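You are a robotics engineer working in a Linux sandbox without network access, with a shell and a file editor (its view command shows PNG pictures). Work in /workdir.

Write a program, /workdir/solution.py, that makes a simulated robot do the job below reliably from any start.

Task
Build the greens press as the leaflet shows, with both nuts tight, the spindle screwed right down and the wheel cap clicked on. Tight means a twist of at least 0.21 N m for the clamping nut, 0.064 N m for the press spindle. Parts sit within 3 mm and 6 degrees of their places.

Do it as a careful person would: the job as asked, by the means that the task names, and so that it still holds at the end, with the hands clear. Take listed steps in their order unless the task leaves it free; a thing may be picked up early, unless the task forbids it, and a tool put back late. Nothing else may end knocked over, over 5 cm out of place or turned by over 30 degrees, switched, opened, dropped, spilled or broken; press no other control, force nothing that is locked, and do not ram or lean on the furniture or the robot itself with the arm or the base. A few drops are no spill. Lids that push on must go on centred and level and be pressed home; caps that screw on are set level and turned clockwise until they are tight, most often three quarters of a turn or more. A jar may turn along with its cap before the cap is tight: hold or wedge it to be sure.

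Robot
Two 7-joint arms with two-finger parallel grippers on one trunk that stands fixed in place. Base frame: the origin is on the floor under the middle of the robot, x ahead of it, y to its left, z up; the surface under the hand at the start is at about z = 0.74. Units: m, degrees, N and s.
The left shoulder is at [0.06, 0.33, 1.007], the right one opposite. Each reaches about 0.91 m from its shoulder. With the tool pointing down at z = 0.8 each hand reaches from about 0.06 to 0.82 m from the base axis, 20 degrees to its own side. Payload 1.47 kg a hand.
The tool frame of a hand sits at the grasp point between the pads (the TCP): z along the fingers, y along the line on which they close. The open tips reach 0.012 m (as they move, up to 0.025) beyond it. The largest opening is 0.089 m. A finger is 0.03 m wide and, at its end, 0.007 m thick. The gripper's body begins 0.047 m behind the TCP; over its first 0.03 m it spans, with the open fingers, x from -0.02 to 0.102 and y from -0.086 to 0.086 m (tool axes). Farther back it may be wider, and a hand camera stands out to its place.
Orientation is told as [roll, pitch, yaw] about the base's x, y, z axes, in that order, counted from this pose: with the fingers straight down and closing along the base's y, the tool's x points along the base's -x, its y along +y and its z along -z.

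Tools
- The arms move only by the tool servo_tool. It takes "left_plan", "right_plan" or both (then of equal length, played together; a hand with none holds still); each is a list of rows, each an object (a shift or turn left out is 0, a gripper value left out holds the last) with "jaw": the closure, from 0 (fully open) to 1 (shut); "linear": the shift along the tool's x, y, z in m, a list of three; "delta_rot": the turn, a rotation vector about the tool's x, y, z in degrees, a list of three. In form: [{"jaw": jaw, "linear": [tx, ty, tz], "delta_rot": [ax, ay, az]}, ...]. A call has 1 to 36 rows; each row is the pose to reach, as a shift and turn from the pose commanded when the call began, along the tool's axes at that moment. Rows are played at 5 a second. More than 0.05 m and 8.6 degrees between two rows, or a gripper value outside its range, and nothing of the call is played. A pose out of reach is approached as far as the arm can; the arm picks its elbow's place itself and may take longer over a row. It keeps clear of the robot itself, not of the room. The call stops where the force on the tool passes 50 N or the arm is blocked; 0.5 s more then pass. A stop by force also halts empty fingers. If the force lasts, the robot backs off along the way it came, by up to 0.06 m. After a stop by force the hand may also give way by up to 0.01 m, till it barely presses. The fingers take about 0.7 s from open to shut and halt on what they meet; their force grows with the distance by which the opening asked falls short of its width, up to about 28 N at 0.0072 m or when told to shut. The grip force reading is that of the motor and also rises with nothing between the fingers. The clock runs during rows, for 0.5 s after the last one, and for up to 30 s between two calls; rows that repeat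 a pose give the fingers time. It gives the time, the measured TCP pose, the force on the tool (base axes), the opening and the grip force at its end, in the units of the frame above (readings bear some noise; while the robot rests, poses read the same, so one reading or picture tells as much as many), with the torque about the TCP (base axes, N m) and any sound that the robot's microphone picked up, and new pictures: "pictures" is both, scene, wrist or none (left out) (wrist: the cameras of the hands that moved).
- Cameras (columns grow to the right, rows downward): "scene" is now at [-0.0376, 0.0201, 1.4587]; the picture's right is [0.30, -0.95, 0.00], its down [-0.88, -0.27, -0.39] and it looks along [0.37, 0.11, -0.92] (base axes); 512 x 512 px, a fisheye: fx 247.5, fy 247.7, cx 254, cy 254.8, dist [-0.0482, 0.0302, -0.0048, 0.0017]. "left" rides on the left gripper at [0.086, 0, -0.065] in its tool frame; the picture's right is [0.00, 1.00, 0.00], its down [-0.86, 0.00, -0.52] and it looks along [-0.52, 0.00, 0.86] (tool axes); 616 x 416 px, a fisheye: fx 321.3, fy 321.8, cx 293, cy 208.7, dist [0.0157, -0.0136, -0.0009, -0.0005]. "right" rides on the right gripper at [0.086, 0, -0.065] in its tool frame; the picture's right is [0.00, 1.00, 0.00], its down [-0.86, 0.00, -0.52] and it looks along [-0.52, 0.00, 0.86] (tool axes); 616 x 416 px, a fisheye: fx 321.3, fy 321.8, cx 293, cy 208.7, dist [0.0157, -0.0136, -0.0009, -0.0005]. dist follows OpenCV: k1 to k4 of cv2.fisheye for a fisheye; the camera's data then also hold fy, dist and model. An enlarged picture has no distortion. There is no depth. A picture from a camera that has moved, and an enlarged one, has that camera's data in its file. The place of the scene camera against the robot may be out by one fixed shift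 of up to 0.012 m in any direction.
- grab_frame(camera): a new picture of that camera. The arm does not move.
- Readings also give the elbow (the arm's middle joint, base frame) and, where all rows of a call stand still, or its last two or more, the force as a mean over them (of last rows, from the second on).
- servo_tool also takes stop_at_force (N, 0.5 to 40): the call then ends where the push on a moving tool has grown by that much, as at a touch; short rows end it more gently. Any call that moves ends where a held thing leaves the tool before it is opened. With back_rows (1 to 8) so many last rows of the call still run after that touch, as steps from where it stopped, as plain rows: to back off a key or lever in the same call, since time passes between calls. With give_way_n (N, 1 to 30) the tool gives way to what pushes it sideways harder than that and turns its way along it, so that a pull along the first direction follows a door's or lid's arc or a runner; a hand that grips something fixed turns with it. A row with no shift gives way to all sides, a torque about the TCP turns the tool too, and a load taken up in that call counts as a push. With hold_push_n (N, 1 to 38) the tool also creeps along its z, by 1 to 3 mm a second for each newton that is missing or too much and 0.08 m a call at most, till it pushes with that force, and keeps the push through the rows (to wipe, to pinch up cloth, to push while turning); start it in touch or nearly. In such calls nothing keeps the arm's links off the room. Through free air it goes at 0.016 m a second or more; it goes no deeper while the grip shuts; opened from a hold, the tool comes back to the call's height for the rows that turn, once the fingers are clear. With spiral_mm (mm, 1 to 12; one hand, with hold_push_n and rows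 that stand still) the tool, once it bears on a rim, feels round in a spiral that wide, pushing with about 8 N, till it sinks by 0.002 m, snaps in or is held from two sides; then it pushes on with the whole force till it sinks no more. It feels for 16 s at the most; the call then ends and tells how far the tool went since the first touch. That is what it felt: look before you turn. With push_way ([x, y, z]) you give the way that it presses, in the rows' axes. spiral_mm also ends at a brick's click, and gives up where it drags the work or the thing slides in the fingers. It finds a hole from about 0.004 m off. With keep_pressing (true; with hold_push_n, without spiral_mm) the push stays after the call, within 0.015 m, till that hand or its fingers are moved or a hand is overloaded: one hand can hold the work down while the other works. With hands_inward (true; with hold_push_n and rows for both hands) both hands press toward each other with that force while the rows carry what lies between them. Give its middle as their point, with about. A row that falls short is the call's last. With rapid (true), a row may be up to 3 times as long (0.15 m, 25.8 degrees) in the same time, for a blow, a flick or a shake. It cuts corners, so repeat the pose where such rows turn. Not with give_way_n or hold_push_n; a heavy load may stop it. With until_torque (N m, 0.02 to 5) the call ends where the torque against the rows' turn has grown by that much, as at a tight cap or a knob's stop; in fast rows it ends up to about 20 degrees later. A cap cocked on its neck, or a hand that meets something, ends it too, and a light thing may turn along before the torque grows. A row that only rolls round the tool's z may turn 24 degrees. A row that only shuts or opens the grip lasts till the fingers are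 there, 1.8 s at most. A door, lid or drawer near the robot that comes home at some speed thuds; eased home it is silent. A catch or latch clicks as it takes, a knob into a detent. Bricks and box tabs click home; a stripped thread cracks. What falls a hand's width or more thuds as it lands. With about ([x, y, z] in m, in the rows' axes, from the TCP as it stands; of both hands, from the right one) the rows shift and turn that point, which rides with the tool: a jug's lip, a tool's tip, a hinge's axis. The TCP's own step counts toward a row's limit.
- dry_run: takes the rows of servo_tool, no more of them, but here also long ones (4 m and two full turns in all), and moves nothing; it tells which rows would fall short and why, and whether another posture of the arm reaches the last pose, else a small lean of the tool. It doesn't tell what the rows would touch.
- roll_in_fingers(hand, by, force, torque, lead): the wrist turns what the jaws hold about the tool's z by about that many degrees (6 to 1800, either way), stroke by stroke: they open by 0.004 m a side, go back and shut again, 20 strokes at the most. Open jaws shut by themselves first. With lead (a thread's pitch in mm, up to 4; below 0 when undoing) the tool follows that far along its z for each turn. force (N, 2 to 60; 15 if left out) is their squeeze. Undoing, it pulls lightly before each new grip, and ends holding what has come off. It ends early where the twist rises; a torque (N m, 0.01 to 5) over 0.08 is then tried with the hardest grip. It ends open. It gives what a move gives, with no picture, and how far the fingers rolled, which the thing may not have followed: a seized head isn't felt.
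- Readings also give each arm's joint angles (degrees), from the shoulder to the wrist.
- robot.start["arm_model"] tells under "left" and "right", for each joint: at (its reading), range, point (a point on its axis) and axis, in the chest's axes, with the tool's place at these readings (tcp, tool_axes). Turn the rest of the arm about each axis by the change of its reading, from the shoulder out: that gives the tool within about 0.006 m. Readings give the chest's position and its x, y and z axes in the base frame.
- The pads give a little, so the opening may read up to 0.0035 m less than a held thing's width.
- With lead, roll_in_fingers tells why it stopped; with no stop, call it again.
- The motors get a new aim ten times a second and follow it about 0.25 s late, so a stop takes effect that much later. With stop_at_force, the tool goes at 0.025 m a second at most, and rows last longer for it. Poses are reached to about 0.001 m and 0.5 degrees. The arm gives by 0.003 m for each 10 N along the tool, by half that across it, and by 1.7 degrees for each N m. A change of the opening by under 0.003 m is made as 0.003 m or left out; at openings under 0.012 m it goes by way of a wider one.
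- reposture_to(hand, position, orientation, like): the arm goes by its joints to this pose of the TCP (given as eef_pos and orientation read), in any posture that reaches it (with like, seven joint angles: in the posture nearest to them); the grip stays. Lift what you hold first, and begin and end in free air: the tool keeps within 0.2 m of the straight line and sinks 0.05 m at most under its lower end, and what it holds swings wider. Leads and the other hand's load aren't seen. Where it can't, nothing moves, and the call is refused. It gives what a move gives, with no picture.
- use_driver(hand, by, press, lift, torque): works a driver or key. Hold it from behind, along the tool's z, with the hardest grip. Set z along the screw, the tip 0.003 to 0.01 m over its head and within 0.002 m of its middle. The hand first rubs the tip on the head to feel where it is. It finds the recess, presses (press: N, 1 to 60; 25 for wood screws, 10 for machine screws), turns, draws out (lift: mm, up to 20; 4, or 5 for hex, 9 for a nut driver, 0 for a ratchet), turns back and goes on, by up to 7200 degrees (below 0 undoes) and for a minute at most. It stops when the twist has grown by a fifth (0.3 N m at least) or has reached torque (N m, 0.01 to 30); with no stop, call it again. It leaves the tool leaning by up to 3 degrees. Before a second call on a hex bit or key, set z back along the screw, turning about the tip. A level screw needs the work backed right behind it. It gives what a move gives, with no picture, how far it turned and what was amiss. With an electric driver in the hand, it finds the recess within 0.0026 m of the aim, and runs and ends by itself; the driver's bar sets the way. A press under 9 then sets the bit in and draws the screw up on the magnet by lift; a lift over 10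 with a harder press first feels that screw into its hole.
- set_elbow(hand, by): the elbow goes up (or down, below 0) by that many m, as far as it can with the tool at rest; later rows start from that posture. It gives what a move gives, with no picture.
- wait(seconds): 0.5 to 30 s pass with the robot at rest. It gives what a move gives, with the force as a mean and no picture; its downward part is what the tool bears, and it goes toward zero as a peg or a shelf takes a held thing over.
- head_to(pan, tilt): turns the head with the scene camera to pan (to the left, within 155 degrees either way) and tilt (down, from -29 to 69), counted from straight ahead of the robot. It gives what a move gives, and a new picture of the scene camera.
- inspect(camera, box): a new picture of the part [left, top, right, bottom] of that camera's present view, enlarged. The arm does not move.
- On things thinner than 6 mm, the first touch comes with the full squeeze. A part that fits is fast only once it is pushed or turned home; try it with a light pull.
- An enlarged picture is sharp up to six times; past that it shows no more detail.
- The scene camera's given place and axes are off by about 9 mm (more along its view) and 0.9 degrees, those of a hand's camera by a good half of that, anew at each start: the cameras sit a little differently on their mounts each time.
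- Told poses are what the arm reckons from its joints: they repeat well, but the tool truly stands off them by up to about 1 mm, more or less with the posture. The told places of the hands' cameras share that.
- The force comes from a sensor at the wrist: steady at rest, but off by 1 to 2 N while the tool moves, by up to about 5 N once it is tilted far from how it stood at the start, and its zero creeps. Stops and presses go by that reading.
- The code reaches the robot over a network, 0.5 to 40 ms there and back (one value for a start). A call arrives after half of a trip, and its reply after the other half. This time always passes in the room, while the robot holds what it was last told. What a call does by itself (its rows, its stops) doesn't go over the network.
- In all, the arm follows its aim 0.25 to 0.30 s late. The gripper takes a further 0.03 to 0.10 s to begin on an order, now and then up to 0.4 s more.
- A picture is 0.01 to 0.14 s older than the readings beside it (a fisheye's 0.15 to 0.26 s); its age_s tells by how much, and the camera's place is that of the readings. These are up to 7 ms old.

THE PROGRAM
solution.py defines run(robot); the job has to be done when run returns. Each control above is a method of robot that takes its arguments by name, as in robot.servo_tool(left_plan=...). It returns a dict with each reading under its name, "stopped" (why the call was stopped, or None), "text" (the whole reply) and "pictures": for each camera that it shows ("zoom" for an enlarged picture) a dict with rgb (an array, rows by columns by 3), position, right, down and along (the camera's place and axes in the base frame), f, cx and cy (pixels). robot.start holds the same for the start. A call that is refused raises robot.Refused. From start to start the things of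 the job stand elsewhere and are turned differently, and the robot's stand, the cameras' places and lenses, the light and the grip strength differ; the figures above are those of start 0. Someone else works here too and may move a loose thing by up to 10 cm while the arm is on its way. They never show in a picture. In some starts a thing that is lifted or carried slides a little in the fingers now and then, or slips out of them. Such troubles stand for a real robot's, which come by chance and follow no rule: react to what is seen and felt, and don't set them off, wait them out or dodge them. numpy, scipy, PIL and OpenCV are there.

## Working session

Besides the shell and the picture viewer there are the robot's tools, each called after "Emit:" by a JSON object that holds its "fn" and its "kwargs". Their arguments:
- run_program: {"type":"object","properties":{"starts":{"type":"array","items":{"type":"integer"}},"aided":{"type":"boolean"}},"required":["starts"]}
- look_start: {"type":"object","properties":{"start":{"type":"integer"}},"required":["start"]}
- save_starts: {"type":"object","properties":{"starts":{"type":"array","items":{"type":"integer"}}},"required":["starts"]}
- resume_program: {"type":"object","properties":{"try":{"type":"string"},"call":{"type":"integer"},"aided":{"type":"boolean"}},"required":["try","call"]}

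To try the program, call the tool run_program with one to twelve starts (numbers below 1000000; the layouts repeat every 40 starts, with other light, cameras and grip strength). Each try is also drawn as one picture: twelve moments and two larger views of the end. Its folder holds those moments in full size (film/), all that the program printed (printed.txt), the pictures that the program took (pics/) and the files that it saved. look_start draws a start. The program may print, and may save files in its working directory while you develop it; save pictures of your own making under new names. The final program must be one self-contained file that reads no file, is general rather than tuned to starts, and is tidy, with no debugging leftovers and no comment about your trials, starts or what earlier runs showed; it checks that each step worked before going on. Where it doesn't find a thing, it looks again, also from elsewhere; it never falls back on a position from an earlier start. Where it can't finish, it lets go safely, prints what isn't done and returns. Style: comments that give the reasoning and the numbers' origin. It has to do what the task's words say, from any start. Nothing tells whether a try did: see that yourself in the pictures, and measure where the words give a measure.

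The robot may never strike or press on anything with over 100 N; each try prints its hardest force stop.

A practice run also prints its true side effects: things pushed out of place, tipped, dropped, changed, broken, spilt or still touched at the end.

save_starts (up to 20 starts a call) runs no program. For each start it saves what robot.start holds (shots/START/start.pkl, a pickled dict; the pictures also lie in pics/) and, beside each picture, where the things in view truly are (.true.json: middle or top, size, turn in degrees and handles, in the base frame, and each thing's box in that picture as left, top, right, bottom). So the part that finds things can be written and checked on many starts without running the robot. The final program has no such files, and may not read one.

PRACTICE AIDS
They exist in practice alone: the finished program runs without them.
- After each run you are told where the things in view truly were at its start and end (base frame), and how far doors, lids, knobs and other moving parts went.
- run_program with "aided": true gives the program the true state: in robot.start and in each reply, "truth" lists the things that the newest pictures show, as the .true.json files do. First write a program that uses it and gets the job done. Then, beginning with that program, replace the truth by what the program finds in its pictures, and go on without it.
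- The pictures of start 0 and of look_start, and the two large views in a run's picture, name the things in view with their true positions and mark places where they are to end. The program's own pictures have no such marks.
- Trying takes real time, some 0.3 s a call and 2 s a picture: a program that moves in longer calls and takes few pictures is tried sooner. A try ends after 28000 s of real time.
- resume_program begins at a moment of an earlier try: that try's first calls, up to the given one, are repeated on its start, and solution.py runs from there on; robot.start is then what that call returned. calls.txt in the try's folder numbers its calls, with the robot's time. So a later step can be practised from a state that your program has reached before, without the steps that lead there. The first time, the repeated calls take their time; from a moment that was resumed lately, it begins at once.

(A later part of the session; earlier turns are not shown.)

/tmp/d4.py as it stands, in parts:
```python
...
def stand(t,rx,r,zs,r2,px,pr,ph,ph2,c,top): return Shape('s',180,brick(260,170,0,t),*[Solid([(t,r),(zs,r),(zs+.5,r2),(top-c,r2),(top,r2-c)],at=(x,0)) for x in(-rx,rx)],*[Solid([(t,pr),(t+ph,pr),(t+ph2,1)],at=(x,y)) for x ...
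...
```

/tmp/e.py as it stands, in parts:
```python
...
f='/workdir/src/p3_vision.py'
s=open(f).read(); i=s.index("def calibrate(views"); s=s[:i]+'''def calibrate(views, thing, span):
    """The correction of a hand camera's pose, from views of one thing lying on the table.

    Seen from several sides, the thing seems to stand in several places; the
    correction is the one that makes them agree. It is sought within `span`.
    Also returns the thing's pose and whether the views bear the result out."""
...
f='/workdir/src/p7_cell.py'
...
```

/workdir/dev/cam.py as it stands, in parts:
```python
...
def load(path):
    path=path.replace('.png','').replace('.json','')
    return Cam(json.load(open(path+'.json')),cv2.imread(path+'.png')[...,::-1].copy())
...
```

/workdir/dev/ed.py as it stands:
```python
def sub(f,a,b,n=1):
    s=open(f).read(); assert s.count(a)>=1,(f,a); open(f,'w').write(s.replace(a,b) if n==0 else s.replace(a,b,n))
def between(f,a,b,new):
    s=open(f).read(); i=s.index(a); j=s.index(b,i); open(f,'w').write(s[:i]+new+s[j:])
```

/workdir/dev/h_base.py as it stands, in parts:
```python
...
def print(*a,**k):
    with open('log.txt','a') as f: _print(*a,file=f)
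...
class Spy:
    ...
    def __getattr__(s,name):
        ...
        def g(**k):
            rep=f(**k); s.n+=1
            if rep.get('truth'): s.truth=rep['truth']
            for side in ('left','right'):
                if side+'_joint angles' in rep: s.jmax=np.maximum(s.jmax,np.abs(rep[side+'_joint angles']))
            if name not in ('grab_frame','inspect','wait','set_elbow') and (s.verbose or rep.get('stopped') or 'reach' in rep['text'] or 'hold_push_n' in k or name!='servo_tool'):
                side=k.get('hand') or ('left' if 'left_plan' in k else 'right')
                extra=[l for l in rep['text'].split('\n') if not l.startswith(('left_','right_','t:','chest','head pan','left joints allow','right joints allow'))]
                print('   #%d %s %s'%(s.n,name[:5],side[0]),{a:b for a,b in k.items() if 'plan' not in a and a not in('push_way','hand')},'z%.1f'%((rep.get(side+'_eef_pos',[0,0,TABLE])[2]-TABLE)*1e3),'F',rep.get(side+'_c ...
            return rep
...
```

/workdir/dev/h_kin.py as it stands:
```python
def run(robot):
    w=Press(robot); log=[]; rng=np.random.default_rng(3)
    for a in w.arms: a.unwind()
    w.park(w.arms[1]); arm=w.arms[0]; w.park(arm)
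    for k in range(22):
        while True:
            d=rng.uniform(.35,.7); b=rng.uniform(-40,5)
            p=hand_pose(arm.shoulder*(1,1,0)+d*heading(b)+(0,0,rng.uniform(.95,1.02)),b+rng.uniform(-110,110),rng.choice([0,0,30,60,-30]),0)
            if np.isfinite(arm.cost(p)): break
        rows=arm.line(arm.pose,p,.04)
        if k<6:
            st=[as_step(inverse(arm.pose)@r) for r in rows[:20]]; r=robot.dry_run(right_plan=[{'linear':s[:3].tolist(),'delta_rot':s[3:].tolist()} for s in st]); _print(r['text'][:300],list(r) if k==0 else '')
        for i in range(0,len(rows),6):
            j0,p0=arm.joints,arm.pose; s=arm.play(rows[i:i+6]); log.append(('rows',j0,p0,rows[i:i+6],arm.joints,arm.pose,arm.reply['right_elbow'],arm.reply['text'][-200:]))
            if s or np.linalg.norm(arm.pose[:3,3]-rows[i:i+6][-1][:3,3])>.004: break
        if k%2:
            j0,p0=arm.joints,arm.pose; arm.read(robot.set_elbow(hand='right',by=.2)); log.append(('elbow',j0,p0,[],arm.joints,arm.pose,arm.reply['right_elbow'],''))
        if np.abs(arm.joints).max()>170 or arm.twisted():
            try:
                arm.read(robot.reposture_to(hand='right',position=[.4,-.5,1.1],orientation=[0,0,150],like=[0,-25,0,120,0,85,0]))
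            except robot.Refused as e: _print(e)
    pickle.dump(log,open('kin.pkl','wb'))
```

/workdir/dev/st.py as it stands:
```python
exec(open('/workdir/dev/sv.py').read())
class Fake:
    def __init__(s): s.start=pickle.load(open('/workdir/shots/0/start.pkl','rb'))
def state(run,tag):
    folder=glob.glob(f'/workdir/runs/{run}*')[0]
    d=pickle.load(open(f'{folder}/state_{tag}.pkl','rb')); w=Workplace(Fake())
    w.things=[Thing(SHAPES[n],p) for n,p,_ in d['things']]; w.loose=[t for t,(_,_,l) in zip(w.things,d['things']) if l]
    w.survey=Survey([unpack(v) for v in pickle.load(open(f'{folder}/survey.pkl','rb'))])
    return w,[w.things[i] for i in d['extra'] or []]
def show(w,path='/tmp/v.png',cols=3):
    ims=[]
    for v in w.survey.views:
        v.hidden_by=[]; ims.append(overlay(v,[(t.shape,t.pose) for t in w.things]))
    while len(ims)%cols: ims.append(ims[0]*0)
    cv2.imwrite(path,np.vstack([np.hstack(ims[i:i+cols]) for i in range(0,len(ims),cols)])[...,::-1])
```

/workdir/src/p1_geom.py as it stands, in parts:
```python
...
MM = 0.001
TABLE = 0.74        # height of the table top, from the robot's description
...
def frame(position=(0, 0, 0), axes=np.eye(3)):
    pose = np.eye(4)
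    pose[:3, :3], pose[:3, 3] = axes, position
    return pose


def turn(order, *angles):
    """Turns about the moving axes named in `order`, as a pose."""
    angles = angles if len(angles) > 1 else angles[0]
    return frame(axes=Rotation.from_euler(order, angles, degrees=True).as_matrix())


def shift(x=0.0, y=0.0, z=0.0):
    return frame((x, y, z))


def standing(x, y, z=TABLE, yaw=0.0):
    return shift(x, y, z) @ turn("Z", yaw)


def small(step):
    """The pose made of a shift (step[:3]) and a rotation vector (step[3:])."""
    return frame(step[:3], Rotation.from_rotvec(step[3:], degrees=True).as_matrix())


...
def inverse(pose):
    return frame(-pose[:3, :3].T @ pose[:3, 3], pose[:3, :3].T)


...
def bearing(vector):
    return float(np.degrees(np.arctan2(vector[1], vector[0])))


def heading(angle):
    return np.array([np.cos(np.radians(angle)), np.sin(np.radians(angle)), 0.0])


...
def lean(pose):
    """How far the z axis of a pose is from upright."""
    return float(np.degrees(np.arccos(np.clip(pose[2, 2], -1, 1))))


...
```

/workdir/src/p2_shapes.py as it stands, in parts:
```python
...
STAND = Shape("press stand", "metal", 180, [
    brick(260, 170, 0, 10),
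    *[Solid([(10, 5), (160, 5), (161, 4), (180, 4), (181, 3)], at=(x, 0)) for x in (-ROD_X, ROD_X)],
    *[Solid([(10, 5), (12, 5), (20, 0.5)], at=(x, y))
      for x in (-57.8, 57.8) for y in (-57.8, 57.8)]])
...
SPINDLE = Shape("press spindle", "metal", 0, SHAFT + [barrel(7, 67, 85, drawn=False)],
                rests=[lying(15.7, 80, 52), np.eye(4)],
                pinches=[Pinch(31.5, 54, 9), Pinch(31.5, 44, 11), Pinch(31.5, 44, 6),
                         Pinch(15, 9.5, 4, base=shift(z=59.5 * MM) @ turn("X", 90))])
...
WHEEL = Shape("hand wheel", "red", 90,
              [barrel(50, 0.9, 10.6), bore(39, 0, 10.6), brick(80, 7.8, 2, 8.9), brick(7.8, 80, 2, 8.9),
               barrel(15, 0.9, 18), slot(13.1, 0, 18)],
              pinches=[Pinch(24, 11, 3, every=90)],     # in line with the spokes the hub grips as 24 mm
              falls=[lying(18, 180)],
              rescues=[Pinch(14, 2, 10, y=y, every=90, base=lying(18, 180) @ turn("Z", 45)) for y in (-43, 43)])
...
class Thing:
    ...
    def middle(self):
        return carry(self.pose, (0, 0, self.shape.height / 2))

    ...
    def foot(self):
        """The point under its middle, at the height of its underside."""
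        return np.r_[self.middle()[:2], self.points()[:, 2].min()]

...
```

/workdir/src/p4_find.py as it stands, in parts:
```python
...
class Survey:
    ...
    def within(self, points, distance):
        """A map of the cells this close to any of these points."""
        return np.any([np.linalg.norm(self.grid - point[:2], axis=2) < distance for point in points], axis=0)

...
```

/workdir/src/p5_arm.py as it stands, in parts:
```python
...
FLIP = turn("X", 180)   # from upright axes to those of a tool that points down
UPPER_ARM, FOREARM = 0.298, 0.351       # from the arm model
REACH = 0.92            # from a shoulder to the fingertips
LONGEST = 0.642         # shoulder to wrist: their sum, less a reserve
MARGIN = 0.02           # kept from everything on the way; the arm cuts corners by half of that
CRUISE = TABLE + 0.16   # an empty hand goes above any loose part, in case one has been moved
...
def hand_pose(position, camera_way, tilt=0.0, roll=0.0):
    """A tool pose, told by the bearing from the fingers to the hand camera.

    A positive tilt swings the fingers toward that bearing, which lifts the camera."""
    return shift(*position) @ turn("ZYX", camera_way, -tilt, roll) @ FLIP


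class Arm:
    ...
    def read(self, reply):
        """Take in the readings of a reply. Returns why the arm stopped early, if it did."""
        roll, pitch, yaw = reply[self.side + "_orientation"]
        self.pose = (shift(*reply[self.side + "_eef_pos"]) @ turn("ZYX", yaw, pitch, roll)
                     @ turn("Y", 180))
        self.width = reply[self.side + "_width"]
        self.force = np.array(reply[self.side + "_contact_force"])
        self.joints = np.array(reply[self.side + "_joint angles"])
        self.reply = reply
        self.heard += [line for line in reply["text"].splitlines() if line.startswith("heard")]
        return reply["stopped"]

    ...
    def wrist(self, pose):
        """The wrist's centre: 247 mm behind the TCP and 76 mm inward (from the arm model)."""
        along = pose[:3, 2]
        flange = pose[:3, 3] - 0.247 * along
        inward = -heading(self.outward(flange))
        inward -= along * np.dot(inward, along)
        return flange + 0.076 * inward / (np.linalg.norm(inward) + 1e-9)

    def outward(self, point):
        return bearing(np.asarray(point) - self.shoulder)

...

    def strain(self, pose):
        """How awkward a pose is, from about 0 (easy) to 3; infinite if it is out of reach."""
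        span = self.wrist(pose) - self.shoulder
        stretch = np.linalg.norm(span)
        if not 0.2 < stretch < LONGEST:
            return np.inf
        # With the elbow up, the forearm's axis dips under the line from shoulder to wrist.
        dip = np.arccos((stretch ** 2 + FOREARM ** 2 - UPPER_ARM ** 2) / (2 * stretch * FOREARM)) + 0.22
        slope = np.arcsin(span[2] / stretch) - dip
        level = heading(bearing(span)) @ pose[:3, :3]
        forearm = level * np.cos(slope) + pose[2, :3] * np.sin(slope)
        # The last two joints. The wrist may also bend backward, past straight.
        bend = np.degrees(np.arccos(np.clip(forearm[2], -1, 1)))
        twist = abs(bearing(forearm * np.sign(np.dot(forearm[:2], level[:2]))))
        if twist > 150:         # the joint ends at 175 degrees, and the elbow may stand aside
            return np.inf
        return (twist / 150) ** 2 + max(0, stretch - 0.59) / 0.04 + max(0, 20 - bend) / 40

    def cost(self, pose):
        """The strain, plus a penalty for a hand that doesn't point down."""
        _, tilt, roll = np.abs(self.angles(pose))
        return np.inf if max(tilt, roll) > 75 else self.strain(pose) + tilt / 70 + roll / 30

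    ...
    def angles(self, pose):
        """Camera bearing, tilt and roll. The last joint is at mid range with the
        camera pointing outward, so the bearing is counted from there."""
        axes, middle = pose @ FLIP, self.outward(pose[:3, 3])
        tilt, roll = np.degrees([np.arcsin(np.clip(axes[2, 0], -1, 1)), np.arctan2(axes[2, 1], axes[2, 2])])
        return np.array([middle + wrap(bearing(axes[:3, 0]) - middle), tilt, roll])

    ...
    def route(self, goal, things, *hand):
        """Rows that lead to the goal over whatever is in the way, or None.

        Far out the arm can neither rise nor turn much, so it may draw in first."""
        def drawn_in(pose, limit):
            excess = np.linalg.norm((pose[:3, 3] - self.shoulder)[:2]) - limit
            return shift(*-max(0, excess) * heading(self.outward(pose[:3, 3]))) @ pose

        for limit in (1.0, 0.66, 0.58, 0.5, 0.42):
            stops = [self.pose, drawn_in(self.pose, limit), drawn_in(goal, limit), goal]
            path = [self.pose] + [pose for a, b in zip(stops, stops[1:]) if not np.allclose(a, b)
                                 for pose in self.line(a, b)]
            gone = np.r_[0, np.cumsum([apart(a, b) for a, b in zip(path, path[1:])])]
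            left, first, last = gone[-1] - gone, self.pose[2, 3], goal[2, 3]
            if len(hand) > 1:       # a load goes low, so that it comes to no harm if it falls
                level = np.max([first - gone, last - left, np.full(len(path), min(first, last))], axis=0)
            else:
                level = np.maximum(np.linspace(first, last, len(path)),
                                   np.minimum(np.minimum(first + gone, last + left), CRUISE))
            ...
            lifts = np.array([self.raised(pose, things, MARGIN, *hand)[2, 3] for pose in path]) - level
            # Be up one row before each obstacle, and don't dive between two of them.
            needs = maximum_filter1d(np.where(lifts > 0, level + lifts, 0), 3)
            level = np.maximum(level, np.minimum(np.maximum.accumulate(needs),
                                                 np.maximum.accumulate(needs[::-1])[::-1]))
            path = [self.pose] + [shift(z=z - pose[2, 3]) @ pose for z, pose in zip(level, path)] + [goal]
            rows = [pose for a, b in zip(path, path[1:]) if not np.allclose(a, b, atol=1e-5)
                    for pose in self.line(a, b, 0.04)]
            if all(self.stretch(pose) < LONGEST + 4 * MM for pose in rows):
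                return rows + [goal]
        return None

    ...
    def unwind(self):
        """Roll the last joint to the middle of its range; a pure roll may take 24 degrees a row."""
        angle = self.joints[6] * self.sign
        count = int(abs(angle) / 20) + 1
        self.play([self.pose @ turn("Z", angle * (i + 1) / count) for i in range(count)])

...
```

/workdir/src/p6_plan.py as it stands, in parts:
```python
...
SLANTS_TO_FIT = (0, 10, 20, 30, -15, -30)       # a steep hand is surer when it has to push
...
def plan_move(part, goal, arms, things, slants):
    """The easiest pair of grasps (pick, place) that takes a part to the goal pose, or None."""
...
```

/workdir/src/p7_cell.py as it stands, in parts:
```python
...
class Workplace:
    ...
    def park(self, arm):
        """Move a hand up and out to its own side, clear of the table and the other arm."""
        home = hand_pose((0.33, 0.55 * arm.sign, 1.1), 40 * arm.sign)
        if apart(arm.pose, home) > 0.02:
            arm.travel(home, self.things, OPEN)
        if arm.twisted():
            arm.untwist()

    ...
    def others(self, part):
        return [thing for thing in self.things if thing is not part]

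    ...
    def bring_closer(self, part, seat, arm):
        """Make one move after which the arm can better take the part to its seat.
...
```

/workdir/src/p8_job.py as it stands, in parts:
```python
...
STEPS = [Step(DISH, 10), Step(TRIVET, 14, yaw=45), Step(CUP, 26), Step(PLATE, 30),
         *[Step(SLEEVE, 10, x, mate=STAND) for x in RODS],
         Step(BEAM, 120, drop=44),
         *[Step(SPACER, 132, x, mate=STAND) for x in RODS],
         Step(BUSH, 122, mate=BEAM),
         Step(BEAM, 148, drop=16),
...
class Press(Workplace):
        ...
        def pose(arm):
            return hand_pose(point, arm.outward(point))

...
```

Emit:
{"fn": "run_program", "kwargs": {"starts": [205], "aided": true}}

```text
start 205: the program ran to its end; ended at 144 s after 88 calls; force stops 0; side effects: none; picture: runs/040_start205/film.png
truly, at the start (base frame, m): press stand middle [0.627, 0.242, 0.83], turned -91.0 degrees; drip dish middle [0.632, 0.483, 0.754], turned -89.0 degrees; cross trivet middle [0.504, 0.69, 0.746], turned 104.0 degrees; strainer cup middle [0.454, 0.464, 0.77], turned -87.0 degrees; press plate middle [0.635, 0.015, 0.777], turned -90.0 degrees; long sleeve middle [0.707, 0.68, 0.803], turned -85.0 degrees; cross beam middle [0.391, 0.223, 0.746], turned -97.0 degrees; short spacer middle [0.745, -0.133, 0.748], turned 160.0 degrees; thick washer middle [0.373, -0.057, 0.744], turned 18.0 degrees; long sleeve middle [0.712, 0.624, 0.803], turned -85.0 degrees; cross beam middle [0.481, 0.22, 0.746], turned -98.0 degrees; short spacer middle [0.352, 0.066, 0.748], turned 121.0 degrees; thick washer middle [0.391, -0.184, 0.744], turned 42.0 degrees; square bush middle [0.446, -0.148, 0.753], turned 4.0 degrees; hand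 wheel middle [0.507, -0.016, 0.749], turned 91.0 degrees; clamping nut middle [0.599, -0.101, 0.748], turned 38.0 degrees
truly, at the end (base frame, m): press stand middle [0.627, 0.242, 0.83], turned -91.0 degrees; drip dish middle [0.632, 0.483, 0.754], turned -89.0 degrees; cross trivet middle [0.504, 0.69, 0.746], turned 104.0 degrees; strainer cup middle [0.454, 0.464, 0.77], turned -87.0 degrees; press plate middle [0.635, 0.015, 0.777], turned -90.0 degrees; long sleeve middle [0.707, 0.68, 0.803], turned -85.0 degrees; cross beam middle [0.391, 0.223, 0.746], turned -97.0 degrees; short spacer middle [0.745, -0.133, 0.748], turned 160.0 degrees; thick washer middle [0.373, -0.057, 0.744], turned 18.0 degrees; long sleeve middle [0.712, 0.624, 0.803], turned -85.0 degrees; cross beam middle [0.481, 0.22, 0.746], turned -98.0 degrees; short spacer middle [0.352, 0.066, 0.748], turned 121.0 degrees; thick washer middle [0.391, -0.184, 0.744], turned 42.0 degrees; square bush middle [0.446, -0.148, 0.753], turned 4.0 degrees; hand wheel middle [0.507, -0.016, 0.749], turned 91.0 degrees; clamping nut middle [0.599, -0.101, 0.748], turned 38.0 degrees
every row is in reach ['stopped', 'text', 'every row is in reach', 'truth', 'pictures']
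every row is in reach 
every row is in reach 
every row is in reach 
every row is in reach 
every row is in reach
```

```bash
cd /workdir; cat > dev/kin.py <<'E'
exec(open('/workdir/dev/st.py').read())
MODEL=pickle.load(open('/workdir/shots/0/start.pkl','rb'))['arm_model']
def rodr(a,t):
    K=np.array([[0,-a[2],a[1]],[a[2],0,-a[0]],[-a[1],a[0],0]]); return np.eye(3)+np.sin(t)*K+(1-np.cos(t))*K@K
class Kin:
    def __init__(s,side):
        m=MODEL[side]; s.at=np.radians(m['at']); s.p=np.array(m['point'])+(0,0,1.0071); s.a=np.array(m['axis']); s.a/=np.linalg.norm(s.a,axis=1)[:,None]
        s.tcp=frame(np.array(m['tcp'])+(0,0,1.0071),Rotation.from_matrix(np.array(m['tool_axes']).T).as_matrix()); s.lim=np.radians(m['range'])
    def fk(s,q):
        R=np.eye(3); t=np.zeros(3); P=[];A=[]
        for i in range(7):
            P.append(R@s.p[i]+t); A.append(R@s.a[i]); r=rodr(s.a[i],q[i]-s.at[i]); t=t+R@(s.p[i]-r@s.p[i]); R=R@r
        T=frame(t,R)@s.tcp; P=np.array(P); A=np.array(A)
        return T,np.vstack([np.cross(A,T[:3,3]-P).T,A.T]),P
    def err(s,T,G): return np.r_[G[:3,3]-T[:3,3],Rotation.from_matrix(G[:3,:3]@T[:3,:3].T).as_rotvec()]
    def follow(s,q,rows,W=np.ones(7),sub=2,null=None,lam=1e-5):
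        prev=s.fk(q)[0]; qs=[]
        for G in rows:
            e=s.err(prev,G)
            for k in range(1,sub+1):
                g=frame(prev[:3,3]+e[:3]*k/sub,Rotation.from_rotvec(e[3:]*k/sub).as_matrix()@prev[:3,:3])
                for it in range(2):
                    T,J,P=s.fk(q); Ji=(W[:,None]*J.T)@np.linalg.inv((J*W)@J.T+lam*np.eye(6)); dq=Ji@s.err(T,g)
                    if null is not None and it==0: dq=dq+(np.eye(7)-Ji@J)@null(q)
                    q=np.clip(q+dq*min(1,.3/max(1e-9,np.abs(dq).max())),*s.lim.T)
            prev=G; qs.append(q)
        return np.array(qs)
E
cat > /tmp/t3.py <<'E'
exec(open('/workdir/dev/kin.py').read())
K=Kin('right'); log=pickle.load(open('runs/040_start205/kin.pkl','rb'))
for kind,j0,p0,rows,j1,p1,el,txt in log[:60]:
    if kind=='rows':
        q=np.degrees(K.follow(np.radians(j0),rows)[-1]); T,J,P=K.fk(np.radians(j1)); n=np.linalg.svd(J)[2][-1]; n*=np.sign(n[2])
        print(len(rows),j1.round().astype(int),'pred',(q-j1).round().astype(int),'null %.1f'%((j1-q)@n),'SHORT' if 'reach' in txt else '')
    else: print('E',j1.round().astype(int),el)
E
python3 /tmp/t3.py
```

```text
5 [ 28 -29 -48 128 -22  74   2] pred [ 0 -1  0  0  0  0  0] null 0.0 
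6 [ 53   9 -76 114  10  64 -54] pred [-4 -1  5  0 -2  0  1] null -6.9 
1 [ 44  16 -69 110  16  66 -64] pred [ 1  0 -1  0  0  0  0] null 0.7 
E [ 33  11 -54 110  10  64 -59] [0.154, -0.3199, 1.2889]
6 [ 33  15 -37 110  43  41 -66] pred [ 2  1 -2  0  1  1  0] null 3.4 
6 [ 24  26 -43  92  25  68 -77] pred [-1  0  1  0 -1  0  0] null -1.4 
6 [ 23  32 -48  89   6  68 -92] pred [0 0 0 0 0 0 0] null -0.2 
3 [ 26  33 -54  96  -4  58 -97] pred [-1  0  1  0 -1  0  1] null -1.5 
E [ 12  26 -34  95 -18  60 -88] [0.23, -0.3249, 1.2511]
6 [ 16  23 -34  91  -5  78 -63] pred [ 1  0 -1  1  0  0  0] null 1.2 
6 [ 23  11 -33 103   2  76 -29] pred [ 1  0 -1  0  0  0  0] null 1.5 
5 [ 30  -3 -29 116  -2  67   8] pred [ 1  0 -1  0  0  0  0] null 1.2 
6 [ 14  14 -45  99  11  71   8] pred [-1 -1  2  0 -1  0  1] null -2.6 
4 [-10  37 -45  69  25  83  15] pred [ 0  1 -1  0  1  0 -1] null 1.7 
E [-30  31 -12  70   6  80  24] [0.2221, -0.4379, 1.2329]
6 [-20  18  -3  91   1  71   2] pred [0 0 1 0 0 0 0] null -0.7 
6 [-10  19   8  92  -3  69 -19] pred [0 0 0 0 0 0 0] null -0.5 
2 [ -7  22  11  89  -4  70 -26] pred [0 0 0 0 0 0 0] null -0.2 
6 [ -6  11   6 102  -1  67   9] pred [0 0 0 0 0 0 0] null -0.2 
6 [ -7   1   2 111   0  68  44] pred [0 0 0 0 0 0 0] null -0.2 
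3 [ -8  -4   1 116   0  68  62] pred [0 0 0 0 0 0 0] null -0.1 
E [ -8  -4   1 116   0  68  62] [0.0919, -0.333, 1.303]
6 [ -5  -5   3 121  -9  54  42] pred [0 0 0 0 0 0 0] null -0.1 
6 [ -3  -6   0 130  -6  33  12] pred [0 0 0 0 0 0 0] null -0.2 
6 [  4  -2  -8 131  37  21 -53] pred [0 0 0 0 0 0 0] null -0.0 
6 [  -2   10  -11  116   66   48 -105] pred [ 0  0  0  0  0 -1  0] null 0.0 
6 [ -13   33   -8   88   65   82 -121] pred [0 0 0 0 0 0 0] null 0.5 
6 [  -6   11  -13  115   65   51 -107] pred [ 1  0 -1  0  0  0  0] null 0.8 
6 [ -1   0 -13 127  44  26 -66] pred [0 0 0 0 0 0 0] null 0.5 
6 [ -7  -3 -12 128   2  31  -6] pred [ 0  0  0  0  1  0 -1] null 0.4 
6 [-10   0 -13 117  -6  50  24] pred [0 0 0 0 0 0 0] null 0.0 
6 [-15   8 -18 103   1  68  41] pred [ 0  0  0  0  0 -1  0] null -0.0 
1 [-16   8 -19 102   3  70  43] pred [0 0 0 0 0 0 1] null -0.0 
E [-16   8 -19 102   3  70  43] [0.144, -0.3709, 1.2897]
5 [-21  41 -12  55   8  85  18] pred [ 0  0  0  1  0 -1  0] null -0.0 
6 [-18   8 -11 108   2  45  -2] pred [ 0  0  0  0  0  0 -1] null -0.0 
6 [-16 -11 -16 136  30  25 -51] pred [0 0 0 0 0 0 0] null -0.2 
6 [  -7  -25  -38  146   56   38 -102] pred [ 1  0 -1  0 -1  0  1] null 1.8 
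2 [  -6  -27  -45  146   55   49 -111] pred [0 0 0 0 0 0 0] null -0.0 
E [ -36  -19  -20  145   65   60 -118] [0.0119, -0.3159, 1.2999]
6 [ -25   -7   -8  131   53   61 -111] pred [-1  0  1  0  0  0  0] null -1.2 
6 [ -15   11    2  108   36   64 -104] pred [0 0 0 0 0 0 0] null -0.3 
1 [ -13   14    3  104   33   65 -103] pred [0 0 0 0 0 0 0] null -0.0 
6 [ -6  10   0 110  23  48 -66] pred [ 0  0  0  0 -1  0  0] null 0.2 
6 [  1  15  -5 103   6  50 -22] pred [0 0 0 0 0 0 0] null 0.2 
6 [  5  26 -10  86   4  64  12] pred [0 0 0 0 0 0 0] null 0.3 
3 [  4  33 -12  75   7  74  25] pred [ 0  0  0  1  0 -1  0] null 0.1 
E [  4  33 -12  75   7  74  25] [0.2619, -0.327, 1.2261]
6 [  6   7 -22 107   3  66  56] pred [ 0  1  0 -1  0  1  0] null 0.4 
6 [ -2 -12 -26 121  -6  70  87] pred [ 1  0 -1  1  0  0  0] null 0.9 
6 [  2  -9 -30 117   0  74  49] pred [ 1  0 -1  0  0  0  0] null 0.8 
6 [  4   0 -31 109   2  83  13] pred [1 0 0 0 0 0 0] null 0.6 
6 [  5   6 -27 102  -2  88 -17] pred [1 0 0 0 0 0 0] null 0.6 
6 [  8   6 -22 103 -13  87 -42] pred [0 0 0 0 0 0 0] null 0.6 
6 [ 12   0 -18 112 -27  78 -64] pred [0 0 0 0 0 0 0] null 0.6 
3 [ 13  -5 -16 120 -34  71 -75] pred [0 0 0 0 0 0 0] null 0.2 
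E [ 13  -5 -16 120 -33  71 -75] [0.085, -0.3389, 1.3031]
6 [ 10   0 -19 110 -16  77 -61] pred [0 0 0 0 0 0 0] null 0.4 
6 [  7  -4 -22 114  -4  73 -41] pred [0 0 0 0 0 0 0] null 0.5 
6 [  4 -14 -20 127  -3  58 -14] pred [0 0 0 0 0 0 0] null 0.4 
```

```bash
cd /workdir; cat > dev/ksim.py <<'E'
exec(open('/workdir/dev/kin.py').read())
import time
class Sim:
    class Refused(Exception): pass
    def __init__(s):
        s.start=pickle.load(open('/workdir/shots/0/start.pkl','rb')); s.K={k:Kin(k) for k in ('left','right')}; s.q={k:np.radians(s.start[k+'_joint angles']) for k in s.K}
        s.w={k:.089 for k in s.K}; s.grab=.03; s.reset()
    def reset(s): s.jmax=np.zeros(7); s.short=0; s.low=9; s.trace=[]; s.repos=0
    def reply(s):
        r={'text':'','stopped':None}
        for k in s.K:
            T=s.K[k].fk(s.q[k])[0]; y,p,ro=Rotation.from_matrix((T@inverse(turn('Y',180)))[:3,:3]).as_euler('ZYX',degrees=True)
            r.update({k+'_eef_pos':T[:3,3].tolist(),k+'_orientation':[ro,p,y],k+'_width':s.w[k],k+'_contact_force':[0,0,0],k+'_joint angles':np.degrees(s.q[k]).tolist()})
        return r
    def servo_tool(s,left_plan=None,right_plan=None,**o):
        k='left' if left_plan else 'right'; rows=left_plan or right_plan; K=s.K[k]; T=K.fk(s.q[k])[0]
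        G=[T@small(np.r_[r['linear'],r['delta_rot']]) for r in rows]; qs=K.follow(s.q[k],G,sub=1,lam=1e-4)
        if 'jaw' in rows[0]: s.w[k]=s.grab if rows[0]['jaw']==1 else .089*(1-rows[0]['jaw'])
        s.q[k]=qs[-1]; s.jmax=np.maximum(s.jmax,np.degrees(np.abs(qs)).max(0))
        s.short+=int((np.minimum(qs-K.lim[:,0],K.lim[:,1]-qs)<.02).any()); s.low=min(s.low,min(K.fk(q)[2][3][2] for q in qs[::3]))
        s.trace.append((k[0],sys._getframe(2).f_code.co_name,len(rows),np.degrees(qs[-1]).round().astype(int))); return s.reply()
    def set_elbow(s,hand,by):
        K=s.K[hand]; q=s.q[hand]; G,J,P=K.fk(q); z0=P[3][2]
        for i in range(60):
            T,J,P=K.fk(q); n=np.linalg.svd(J)[2][-1]; g=(K.fk(q+.01*n)[2][3][2]-P[3][2])/.01
            if abs(g)<.012 or P[3][2]-z0>by: break
            q2=q+np.sign(g)*.05*n
            if (np.minimum(q2-K.lim[:,0],K.lim[:,1]-q2)<.0).any(): break
            q=K.follow(q2,[G],sub=1)[-1]
        s.q[hand]=q; s.trace.append((hand[0],'elbow',0,np.degrees(q).round().astype(int))); return s.reply()
    def reposture_to(s,hand,position,orientation,like):
        G=shift(*position)@turn('ZYX',*orientation[::-1])@turn('Y',180); K=s.K[hand]; s.q[hand]=K.follow(np.radians(like),[G]*3,sub=20)[-1]; s.repos+=1; return s.reply()
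    def wait(s,seconds): return s.reply()
Arm.close_up=lambda *a:None
Workplace.measure=lambda self,v,t,*a,**k:(t.pose,1.)
def _reloc(self,part):
    l=lean(part.pose); f=part.foot(); b=bearing(part.pose[:3,2])
    part.pose=standing(*f[:2]) if l<(80 if part.shape is WHEEL else 50) else standing(*f[:2],TABLE,b)@part.shape.falls[-1]
Workplace.relocate=_reloc
_take=Workplace.take
def take(self,g): self.robot.grab=g.pinch.width; self.log.append('%s%s'%(g.arm.side[0],(g.arm.angles(g.pose)-(g.arm.outward(g.pose[:3,3]),0,0)).round().astype(int))); _take(self,g)
Workplace.take=take
_sd=Workplace.set_down
def sd(self,arm,spot,*a):
    p=spot@inverse(arm.grip); self.log.append('>%s@%.2f'%((arm.angles(p)-(arm.outward(p[:3,3]),0,0)).round().astype(int),np.linalg.norm((p[:3,3]-arm.shoulder)[:2]))); _sd(self,arm,spot,*a)
Workplace.set_down=sd
def world(run,tag):
    w0,_=state(run,tag); r=Sim(); r.start={**r.start,**r.reply()}; w=Press(r); w.things,w.loose,w.survey=w0.things,w0.loose,w0.survey
    for a in w.arms: a.unwind()
    for a in w.arms: w.park(a)
    w.q0=dict(r.q); return w
def trial(w,part,pose,seat,verbose=0):
    r=w.robot; r.q=dict(w.q0); r.w={k:.089 for k in r.w}
    for a in w.arms: a.read(r.reply()); a.load=None
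    if part not in w.things: w.things.append(part); w.loose.append(part)
    part.pose=pose; r.reset(); w.log=[]; t=time.time(); res='loop'; m=part.middle()
    try:
        for i in range(5):
            mv=lean(part.pose)<1 and plan_move(part,seat,[w.fitter],w.things,SLANTS_TO_FIT)
            if mv: res='ok'; break
            w.bring_closer(part,seat,w.fitter)
        for a in w.arms: w.park(a)
    except Trouble as e: res=str(e)[:30]
    bad=r.short or res!='ok'
    if bad or verbose: print('BAD' if bad else '   ',part.shape.name.split()[1],m[:2].round(2),'b%.0f l%.0f'%(bearing(pose[:3,2]),lean(pose)),res,' '.join(w.log).replace('  ',' '),'jmax',r.jmax.round().astype(int),'elb%.2f'%r.low,'%.0fs'%(time.time()-t),flush=True)
    return bad,r.repos,i
def batch(cases,runs,n,seed=0,verbose=0):
    rng=np.random.default_rng(seed); tot=[]
    for run in runs:
      for shape,si,rest,tag,wide in cases:
        w=world(run,tag); stand=[t for t in w.things if t.shape is STAND][0]
        part=[t for t in w.loose if t.shape is shape][0]
        seat=stand.pose@(STEPS[si].seat if si<16 else STEPS[15].seat@STEPS[si].seat)@shift(z=STEPS[si].entry)
        room=np.minimum(w.survey.room(w.others(part)),w.survey.inland); size=max(shape.radius,shape.height/2)
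        ok=(room>size+.01)&(w.survey.within([stand.middle()],.35) if not wide else w.survey.within([w.arms[0].shoulder],.86)&(w.survey.grid[...,1]<0))
        for k in range(n):
            c=w.survey.grid[ok][rng.integers(ok.sum())]; pose=standing(0,0,TABLE,rng.uniform(0,360))@rest; pose=shift(*c-Thing(shape,pose).middle()[:2])@pose
            tot.append(trial(w,part,pose,seat,verbose))
    print('bad, repostures, moves',np.sum(tot,0),'of',len(tot))
RUNS=['038_start205','038_start207','038_start208','038_start212','038_start213']
E
cat > /tmp/t4.py <<'E'
exec(open('/workdir/dev/ksim.py').read())
batch([(SPINDLE,15,SPINDLE.rests[0],'14',1)],RUNS,4,verbose=1)
E
time python3 /tmp/t4.py
```

```text
BAD spindle [ 0.84 -0.03] b97 l80 ok r[-32 59 19] >[-4 0 10]@0.58 l[-16 40  0] >[ 0 -40  0]@0.45 jmax [175  76 155 173  60 105  98] elb1.04 21s
    spindle [ 0.78 -0.19] b15 l80 ok r[ 4 20 0] >[-4 20 0]@0.58 r[ -4 -10  0] >[11 70 0]@0.57 jmax [ 60  59  46 171  38  90  37] elb1.13 21s
    spindle [ 0.42 -0.18] b-67 l80 ok r[-86 -30  0] >[-4 50 0]@0.57 jmax [ 73  61  48 158 165 101 166] elb1.19 2s
BAD spindle [ 0.4  -0.19] b-31 l80 the right hand didn't arrive:  r[-52 -30  0] >[-4 50 0]@0.57 jmax [123  58  75 149 140  95 136] elb1.15 2s
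    spindle [ 0.68 -0.14] b-97 l80 ok r[-112 -20  0] >[ 4 60 0]@0.57 jmax [101  76  91 159 160  89 157] elb1.07 2s
    spindle [ 0.74 -0.22] b-164 l80 ok r[ 7 40 0] >[-146 -40  0]@0.57 jmax [ 84  47  60 139  93  98  86] elb1.18 2s
    spindle [ 0.71 -0.19] b-66 l80 ok r[-77 -10  0] >[ 4 70 0]@0.57 jmax [ 96  75  92 165 160  89 157] elb1.06 2s
    spindle [ 0.89 -0.19] b1 l80 ok r[-9 40 0] >[ 4 40 0]@0.58 r[ 4 -10  0] >[ 4 70 0]@0.57 jmax [ 46  79  33 170  17  86  24] elb1.01 21s
BAD spindle [ 0.58 -0.2 ] b12 l80 ok r[ -2 -10  0] >[ 0 70 0]@0.44 jmax [ 39  60  41 181  24  94  24] elb1.15 2s
BAD spindle [ 0.84 -0.09] b-97 l80 the right hand didn't arrive:  r[165 -44 14] >[-30  0 10]@0.45 r[ 57 -20  0] >[ 0 60 0]@0.44 jmax [ 55  67  41 156 175  96 175] elb1.07 22s
BAD spindle [ 0.84 -0.19] b-49 l80 the right hand didn't arrive:  r[-59 10 15] >[15 10 0]@0.46 r[ 14 -20  0] >[ 0 60 0]@0.44 jmax [ 55  73  33 156 175  85 175] elb1.05 21s
    spindle [ 0.47 -0.1 ] b-165 l80 ok r[-16 40  0] >[ 0 -40  0]@0.46 jmax [171  50 169 168  63 103  77] elb1.17 2s
    spindle [ 0.45 -0.28] b152 l80 ok r[-38 30  0] >[139 -50  0]@0.57 jmax [ 27  42  31 165 101  89 131] elb1.24 2s
BAD spindle [ 0.62 -0.23] b10 l80 ok r[ 0 -10  0] >[-11 70  0]@0.57 jmax [ 76  47  78 157 146  95 142] elb1.17 2s
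    spindle [ 0.44 -0.15] b-119 l80 ok r[38 30 0] >[139 -50  0]@0.57 jmax [116  55  93 165  99  94 128] elb1.16 2s
    spindle [ 0.46 -0.21] b-127 l80 ok r[38 30 0] >[139 -50  0]@0.57 jmax [116  54  93 164  98  93 126] elb1.16 2s
BAD spindle [ 0.5  -0.28] b138 l80 the right hand didn't arrive:  r[129 -20  0] >[ 7 60 0]@0.57 jmax [ 65  32  40 146 175  88 175] elb1.26 2s
BAD spindle [ 0.72 -0.21] b-1 l80 the right hand didn't arrive:  r[-11 10  0] >[-8 10 0]@0.59 r[ -8 -10  0] >[-9 70 0]@0.56 jmax [128  63  73 161 140  95 136] elb1.15 22s
    spindle [ 0.81 -0.22] b-113 l80 ok r[-112 -19  16] >[ 7 60 0]@0.57 jmax [104  64  84 162 153  91 150] elb1.12 2s
BAD spindle [ 0.91 -0.27] b-126 l80 no hand can take the press spi  jmax [0 0 0 0 0 0 0] elb9.00 79s
bad, repostures, moves [21  6 23] of 20
real	3m53.371s
user	3m56.468s
sys	0m0.256s
```

```bash
cd /workdir; cat > /tmp/e6.py <<'E'
exec(open('/workdir/dev/ed.py').read())
f='/workdir/src/p5_arm.py'
between(f,"        if not 0.2 < stretch < LONGEST:","    def cost(self, pose):",'''        if not 0.26 < stretch < LONGEST:
            return np.inf
        # With the elbow up, the forearm's axis dips under the line from shoulder to wrist.
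        dip = np.arccos((stretch ** 2 + FOREARM ** 2 - UPPER_ARM ** 2) / (2 * stretch * FOREARM)) + 0.22
        forearm = turn("ZY", bearing(span), np.degrees(dip - np.arcsin(span[2] / stretch)))[:3, :3]
        # The last three joints: the forearm rolls, the wrist bends, the hand twists.
        ahead, aside, up = pose[:3, 2] @ forearm
        roll, bend = abs(bearing((-up, aside))), np.degrees(np.arccos(ahead))
        if bend < 15:       # an almost straight wrist does without the roll, as the elbow gives way
            roll, twist = 0, abs(bearing(forearm[:, 2] @ pose[:3, :3]))
        else:
            twist = abs(bearing(forearm[:, 0] @ pose[:3, :3]))
        if roll > 110 or twist > 150:       # the joints end at 175 degrees, and the elbow may stand aside
            return np.inf
        return (twist / 150) ** 2 + max(0, stretch - 0.59) / 0.04 + max(0, 20 - bend) / 40

''')
between(f,"        Far out the arm can neither rise nor turn much","            path = [self.pose] + [pose for a, b in zip(stops",'''        Far out the arm can neither rise nor turn much, so it may draw in first. And a tilted
        hand may have to point down while it turns, or the forearm would roll over."""
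        def drawn_in(pose, limit, most):
            excess = np.linalg.norm((pose[:3, 3] - self.shoulder)[:2]) - limit
            way, *slopes = self.angles(pose)
            return hand_pose(pose[:3, 3] - max(0, excess) * heading(self.outward(pose[:3, 3])),
                             way, *np.clip(slopes, -most, most))

        for limit, most in product((1.0, 0.66, 0.58, 0.5, 0.42), (90, 10)):
            stops = [self.pose, drawn_in(self.pose, limit, most), drawn_in(goal, limit, most), goal]
''')
sub(f,'''            if all(self.stretch(pose) < LONGEST + 4 * MM for pose in rows):
''','''            if all(self.stretch(pose) < LONGEST + 4 * MM
                   and (most < 90 or lean(pose @ FLIP) < 25 or self.forearm_roll(pose) < 110) for pose in rows):
''')
between(f,"    def strain(self, pose):","    def cost(self, pose):",'''    def wrist_joints(self, pose):
        """How far the forearm rolls, the wrist bends and the hand twists, with the elbow up."""
        span = self.wrist(pose) - self.shoulder
        stretch = np.linalg.norm(span)
        # The forearm's axis dips under the line from shoulder to wrist.
        dip = 0.22 + np.arccos(min(1, (stretch ** 2 + FOREARM ** 2 - UPPER_ARM ** 2) / (2 * stretch * FOREARM)))
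        forearm = turn("ZY", bearing(span), np.degrees(dip - np.arcsin(span[2] / stretch)))[:3, :3]
        ahead, aside, up = pose[:3, 2] @ forearm
        bend = np.degrees(np.arccos(ahead))
        if bend < 15:       # an almost straight wrist does without the roll, as the elbow gives way
            return 0, bend, abs(bearing(forearm[:, 2] @ pose[:3, :3]))
        return abs(bearing((-up, aside))), bend, abs(bearing(forearm[:, 0] @ pose[:3, :3]))

    def strain(self, pose):
        """How awkward a pose is, from about 0 (easy) to 3; infinite if it is out of reach."""
        stretch = self.stretch(pose)
        if not SHORTEST < stretch < LONGEST:
            return np.inf
        roll, bend, twist = self.wrist_joints(pose)
        if roll > MOST_ROLL or twist > 150:     # the joints end at 175 degrees, and the elbow may stand aside
            return np.inf
        return (twist / 150) ** 2 + max(0, stretch - 0.59) / 0.04 + max(0, 20 - bend) / 40

''')
sub(f,"(most < 90 or lean(pose @ FLIP) < 25 or self.forearm_roll(pose) < 110)","(most < 90 or self.wrist_joints(pose)[0] < MOST_ROLL + 5)")
sub(f,"LONGEST = 0.642         # shoulder to wrist: their sum, less a reserve\n","SHORTEST, LONGEST = 0.26, 0.642     # shoulder to wrist: folded and stretched, with a reserve\nMOST_ROLL = 110         # of the forearm; beyond that the wrist would rather bend backward, and wind up\n")
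E
python3 /tmp/e6.py; time python3 /tmp/t4.py
```

```text
    spindle [ 0.84 -0.03] b97 l80 ok r[-25 44 14] >[86 0 10]@0.58 r[-4 30 0] >[-139 -50  0]@0.57 jmax [ 93  66  51 138 101 100  82] elb1.08 23s
    spindle [ 0.78 -0.19] b15 l80 ok r[ 4 20 0] >[-4 20 0]@0.58 r[ -4 -10  0] >[-95 70  0]@0.58 jmax [113  76  59 150  51 110 135] elb1.05 23s
    spindle [ 0.42 -0.18] b-67 l80 ok r[-85 -30  0] >[87 50 0]@0.58 jmax [ 54  49  33 155  55  88 126] elb1.19 2s
    spindle [ 0.4  -0.19] b-31 l80 ok r[-51 -30  0] >[87 50 0]@0.58 jmax [ 49  49  33 156  55  88 128] elb1.19 2s
    spindle [ 0.68 -0.14] b-97 l80 ok r[67 30 0] >[138 -50  0]@0.57 jmax [113  50  67 137  90  93 115] elb1.17 2s
    spindle [ 0.74 -0.22] b-164 l80 ok r[ 7 30 0] >[138 -50  0]@0.57 jmax [ 56  41  33 134  94  91  72] elb1.20 2s
    spindle [ 0.71 -0.19] b-66 l80 ok r[-77 -10  0] >[-88 70  0]@0.58 jmax [ 93  61  48 149  56 106 137] elb1.12 2s
    spindle [ 0.89 -0.19] b1 l80 ok r[-9 40 0] >[-86 40  0]@0.58 r[95 30 0] >[138 -50  0]@0.57 jmax [ 94  79  59 125  90  94 125] elb1.01 23s
    spindle [ 0.58 -0.2 ] b12 l80 ok r[ -2 -10  0] >[84 70 0]@0.58 jmax [ 75  61  33 161  77  87 132] elb1.14 3s
    spindle [ 0.84 -0.09] b-97 l80 ok r[165 -44 14] >[15 0 10]@0.45 l[ 3 30 0] >[137 -50  0]@0.58 jmax [ 55  63  48 157  86  89 116] elb1.10 24s
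    spindle [ 0.84 -0.19] b-49 l80 ok r[-142 -29  12] >[15 0 10]@0.45 l[ 3 30 0] >[137 -50  0]@0.58 jmax [ 55  60  48 157  86  88 113] elb1.11 23s
    spindle [ 0.47 -0.1 ] b-165 l80 ok l[63 30 0] >[-131 -50  0]@0.58 jmax [ 43  47  48 151  95  90 116] elb1.18 2s
    spindle [ 0.45 -0.28] b152 l80 ok l[30 30 0] >[137 -50  0]@0.52 jmax [ 51  51  76 150  92  88  97] elb1.15 2s
    spindle [ 0.62 -0.23] b10 l80 ok r[ 0 -10  0] >[96 70 0]@0.58 jmax [ 74  62  33 155  67  89 131] elb1.10 2s
    spindle [ 0.44 -0.15] b-119 l80 ok l[-65 -20  0] >[109 60  0]@0.53 jmax [ 89  72  49 143  57 119 130] elb1.13 2s
    spindle [ 0.46 -0.21] b-127 l80 ok l[-63 -19 16] >[109 60  0]@0.53 jmax [ 67  60  48 145  48 107 137] elb1.13 2s
    spindle [ 0.5  -0.28] b138 l80 ok l[13 30 0] >[-119 -50  0]@0.39 jmax [ 43  54  52 150  81  89  56] elb1.14 2s
    spindle [ 0.72 -0.21] b-1 l80 ok r[-11 10  0] >[-8 10 0]@0.59 r[ -8 -10  0] >[-85 70  0]@0.58 jmax [115  70  52 153  58 113 137] elb1.11 24s
    spindle [ 0.81 -0.22] b-113 l80 ok r[60 40 0] >[-143 -40  0]@0.57 jmax [ 93  65  57 141  91 101 105] elb1.09 2s
BAD spindle [ 0.91 -0.27] b-126 l80 no hand can take the press spi  jmax [0 0 0 0 0 0 0] elb9.00 81s
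bad, repostures, moves [ 1  0 25] of 20
real	4m10.630s
user	4m13.707s
sys	0m0.264s
```

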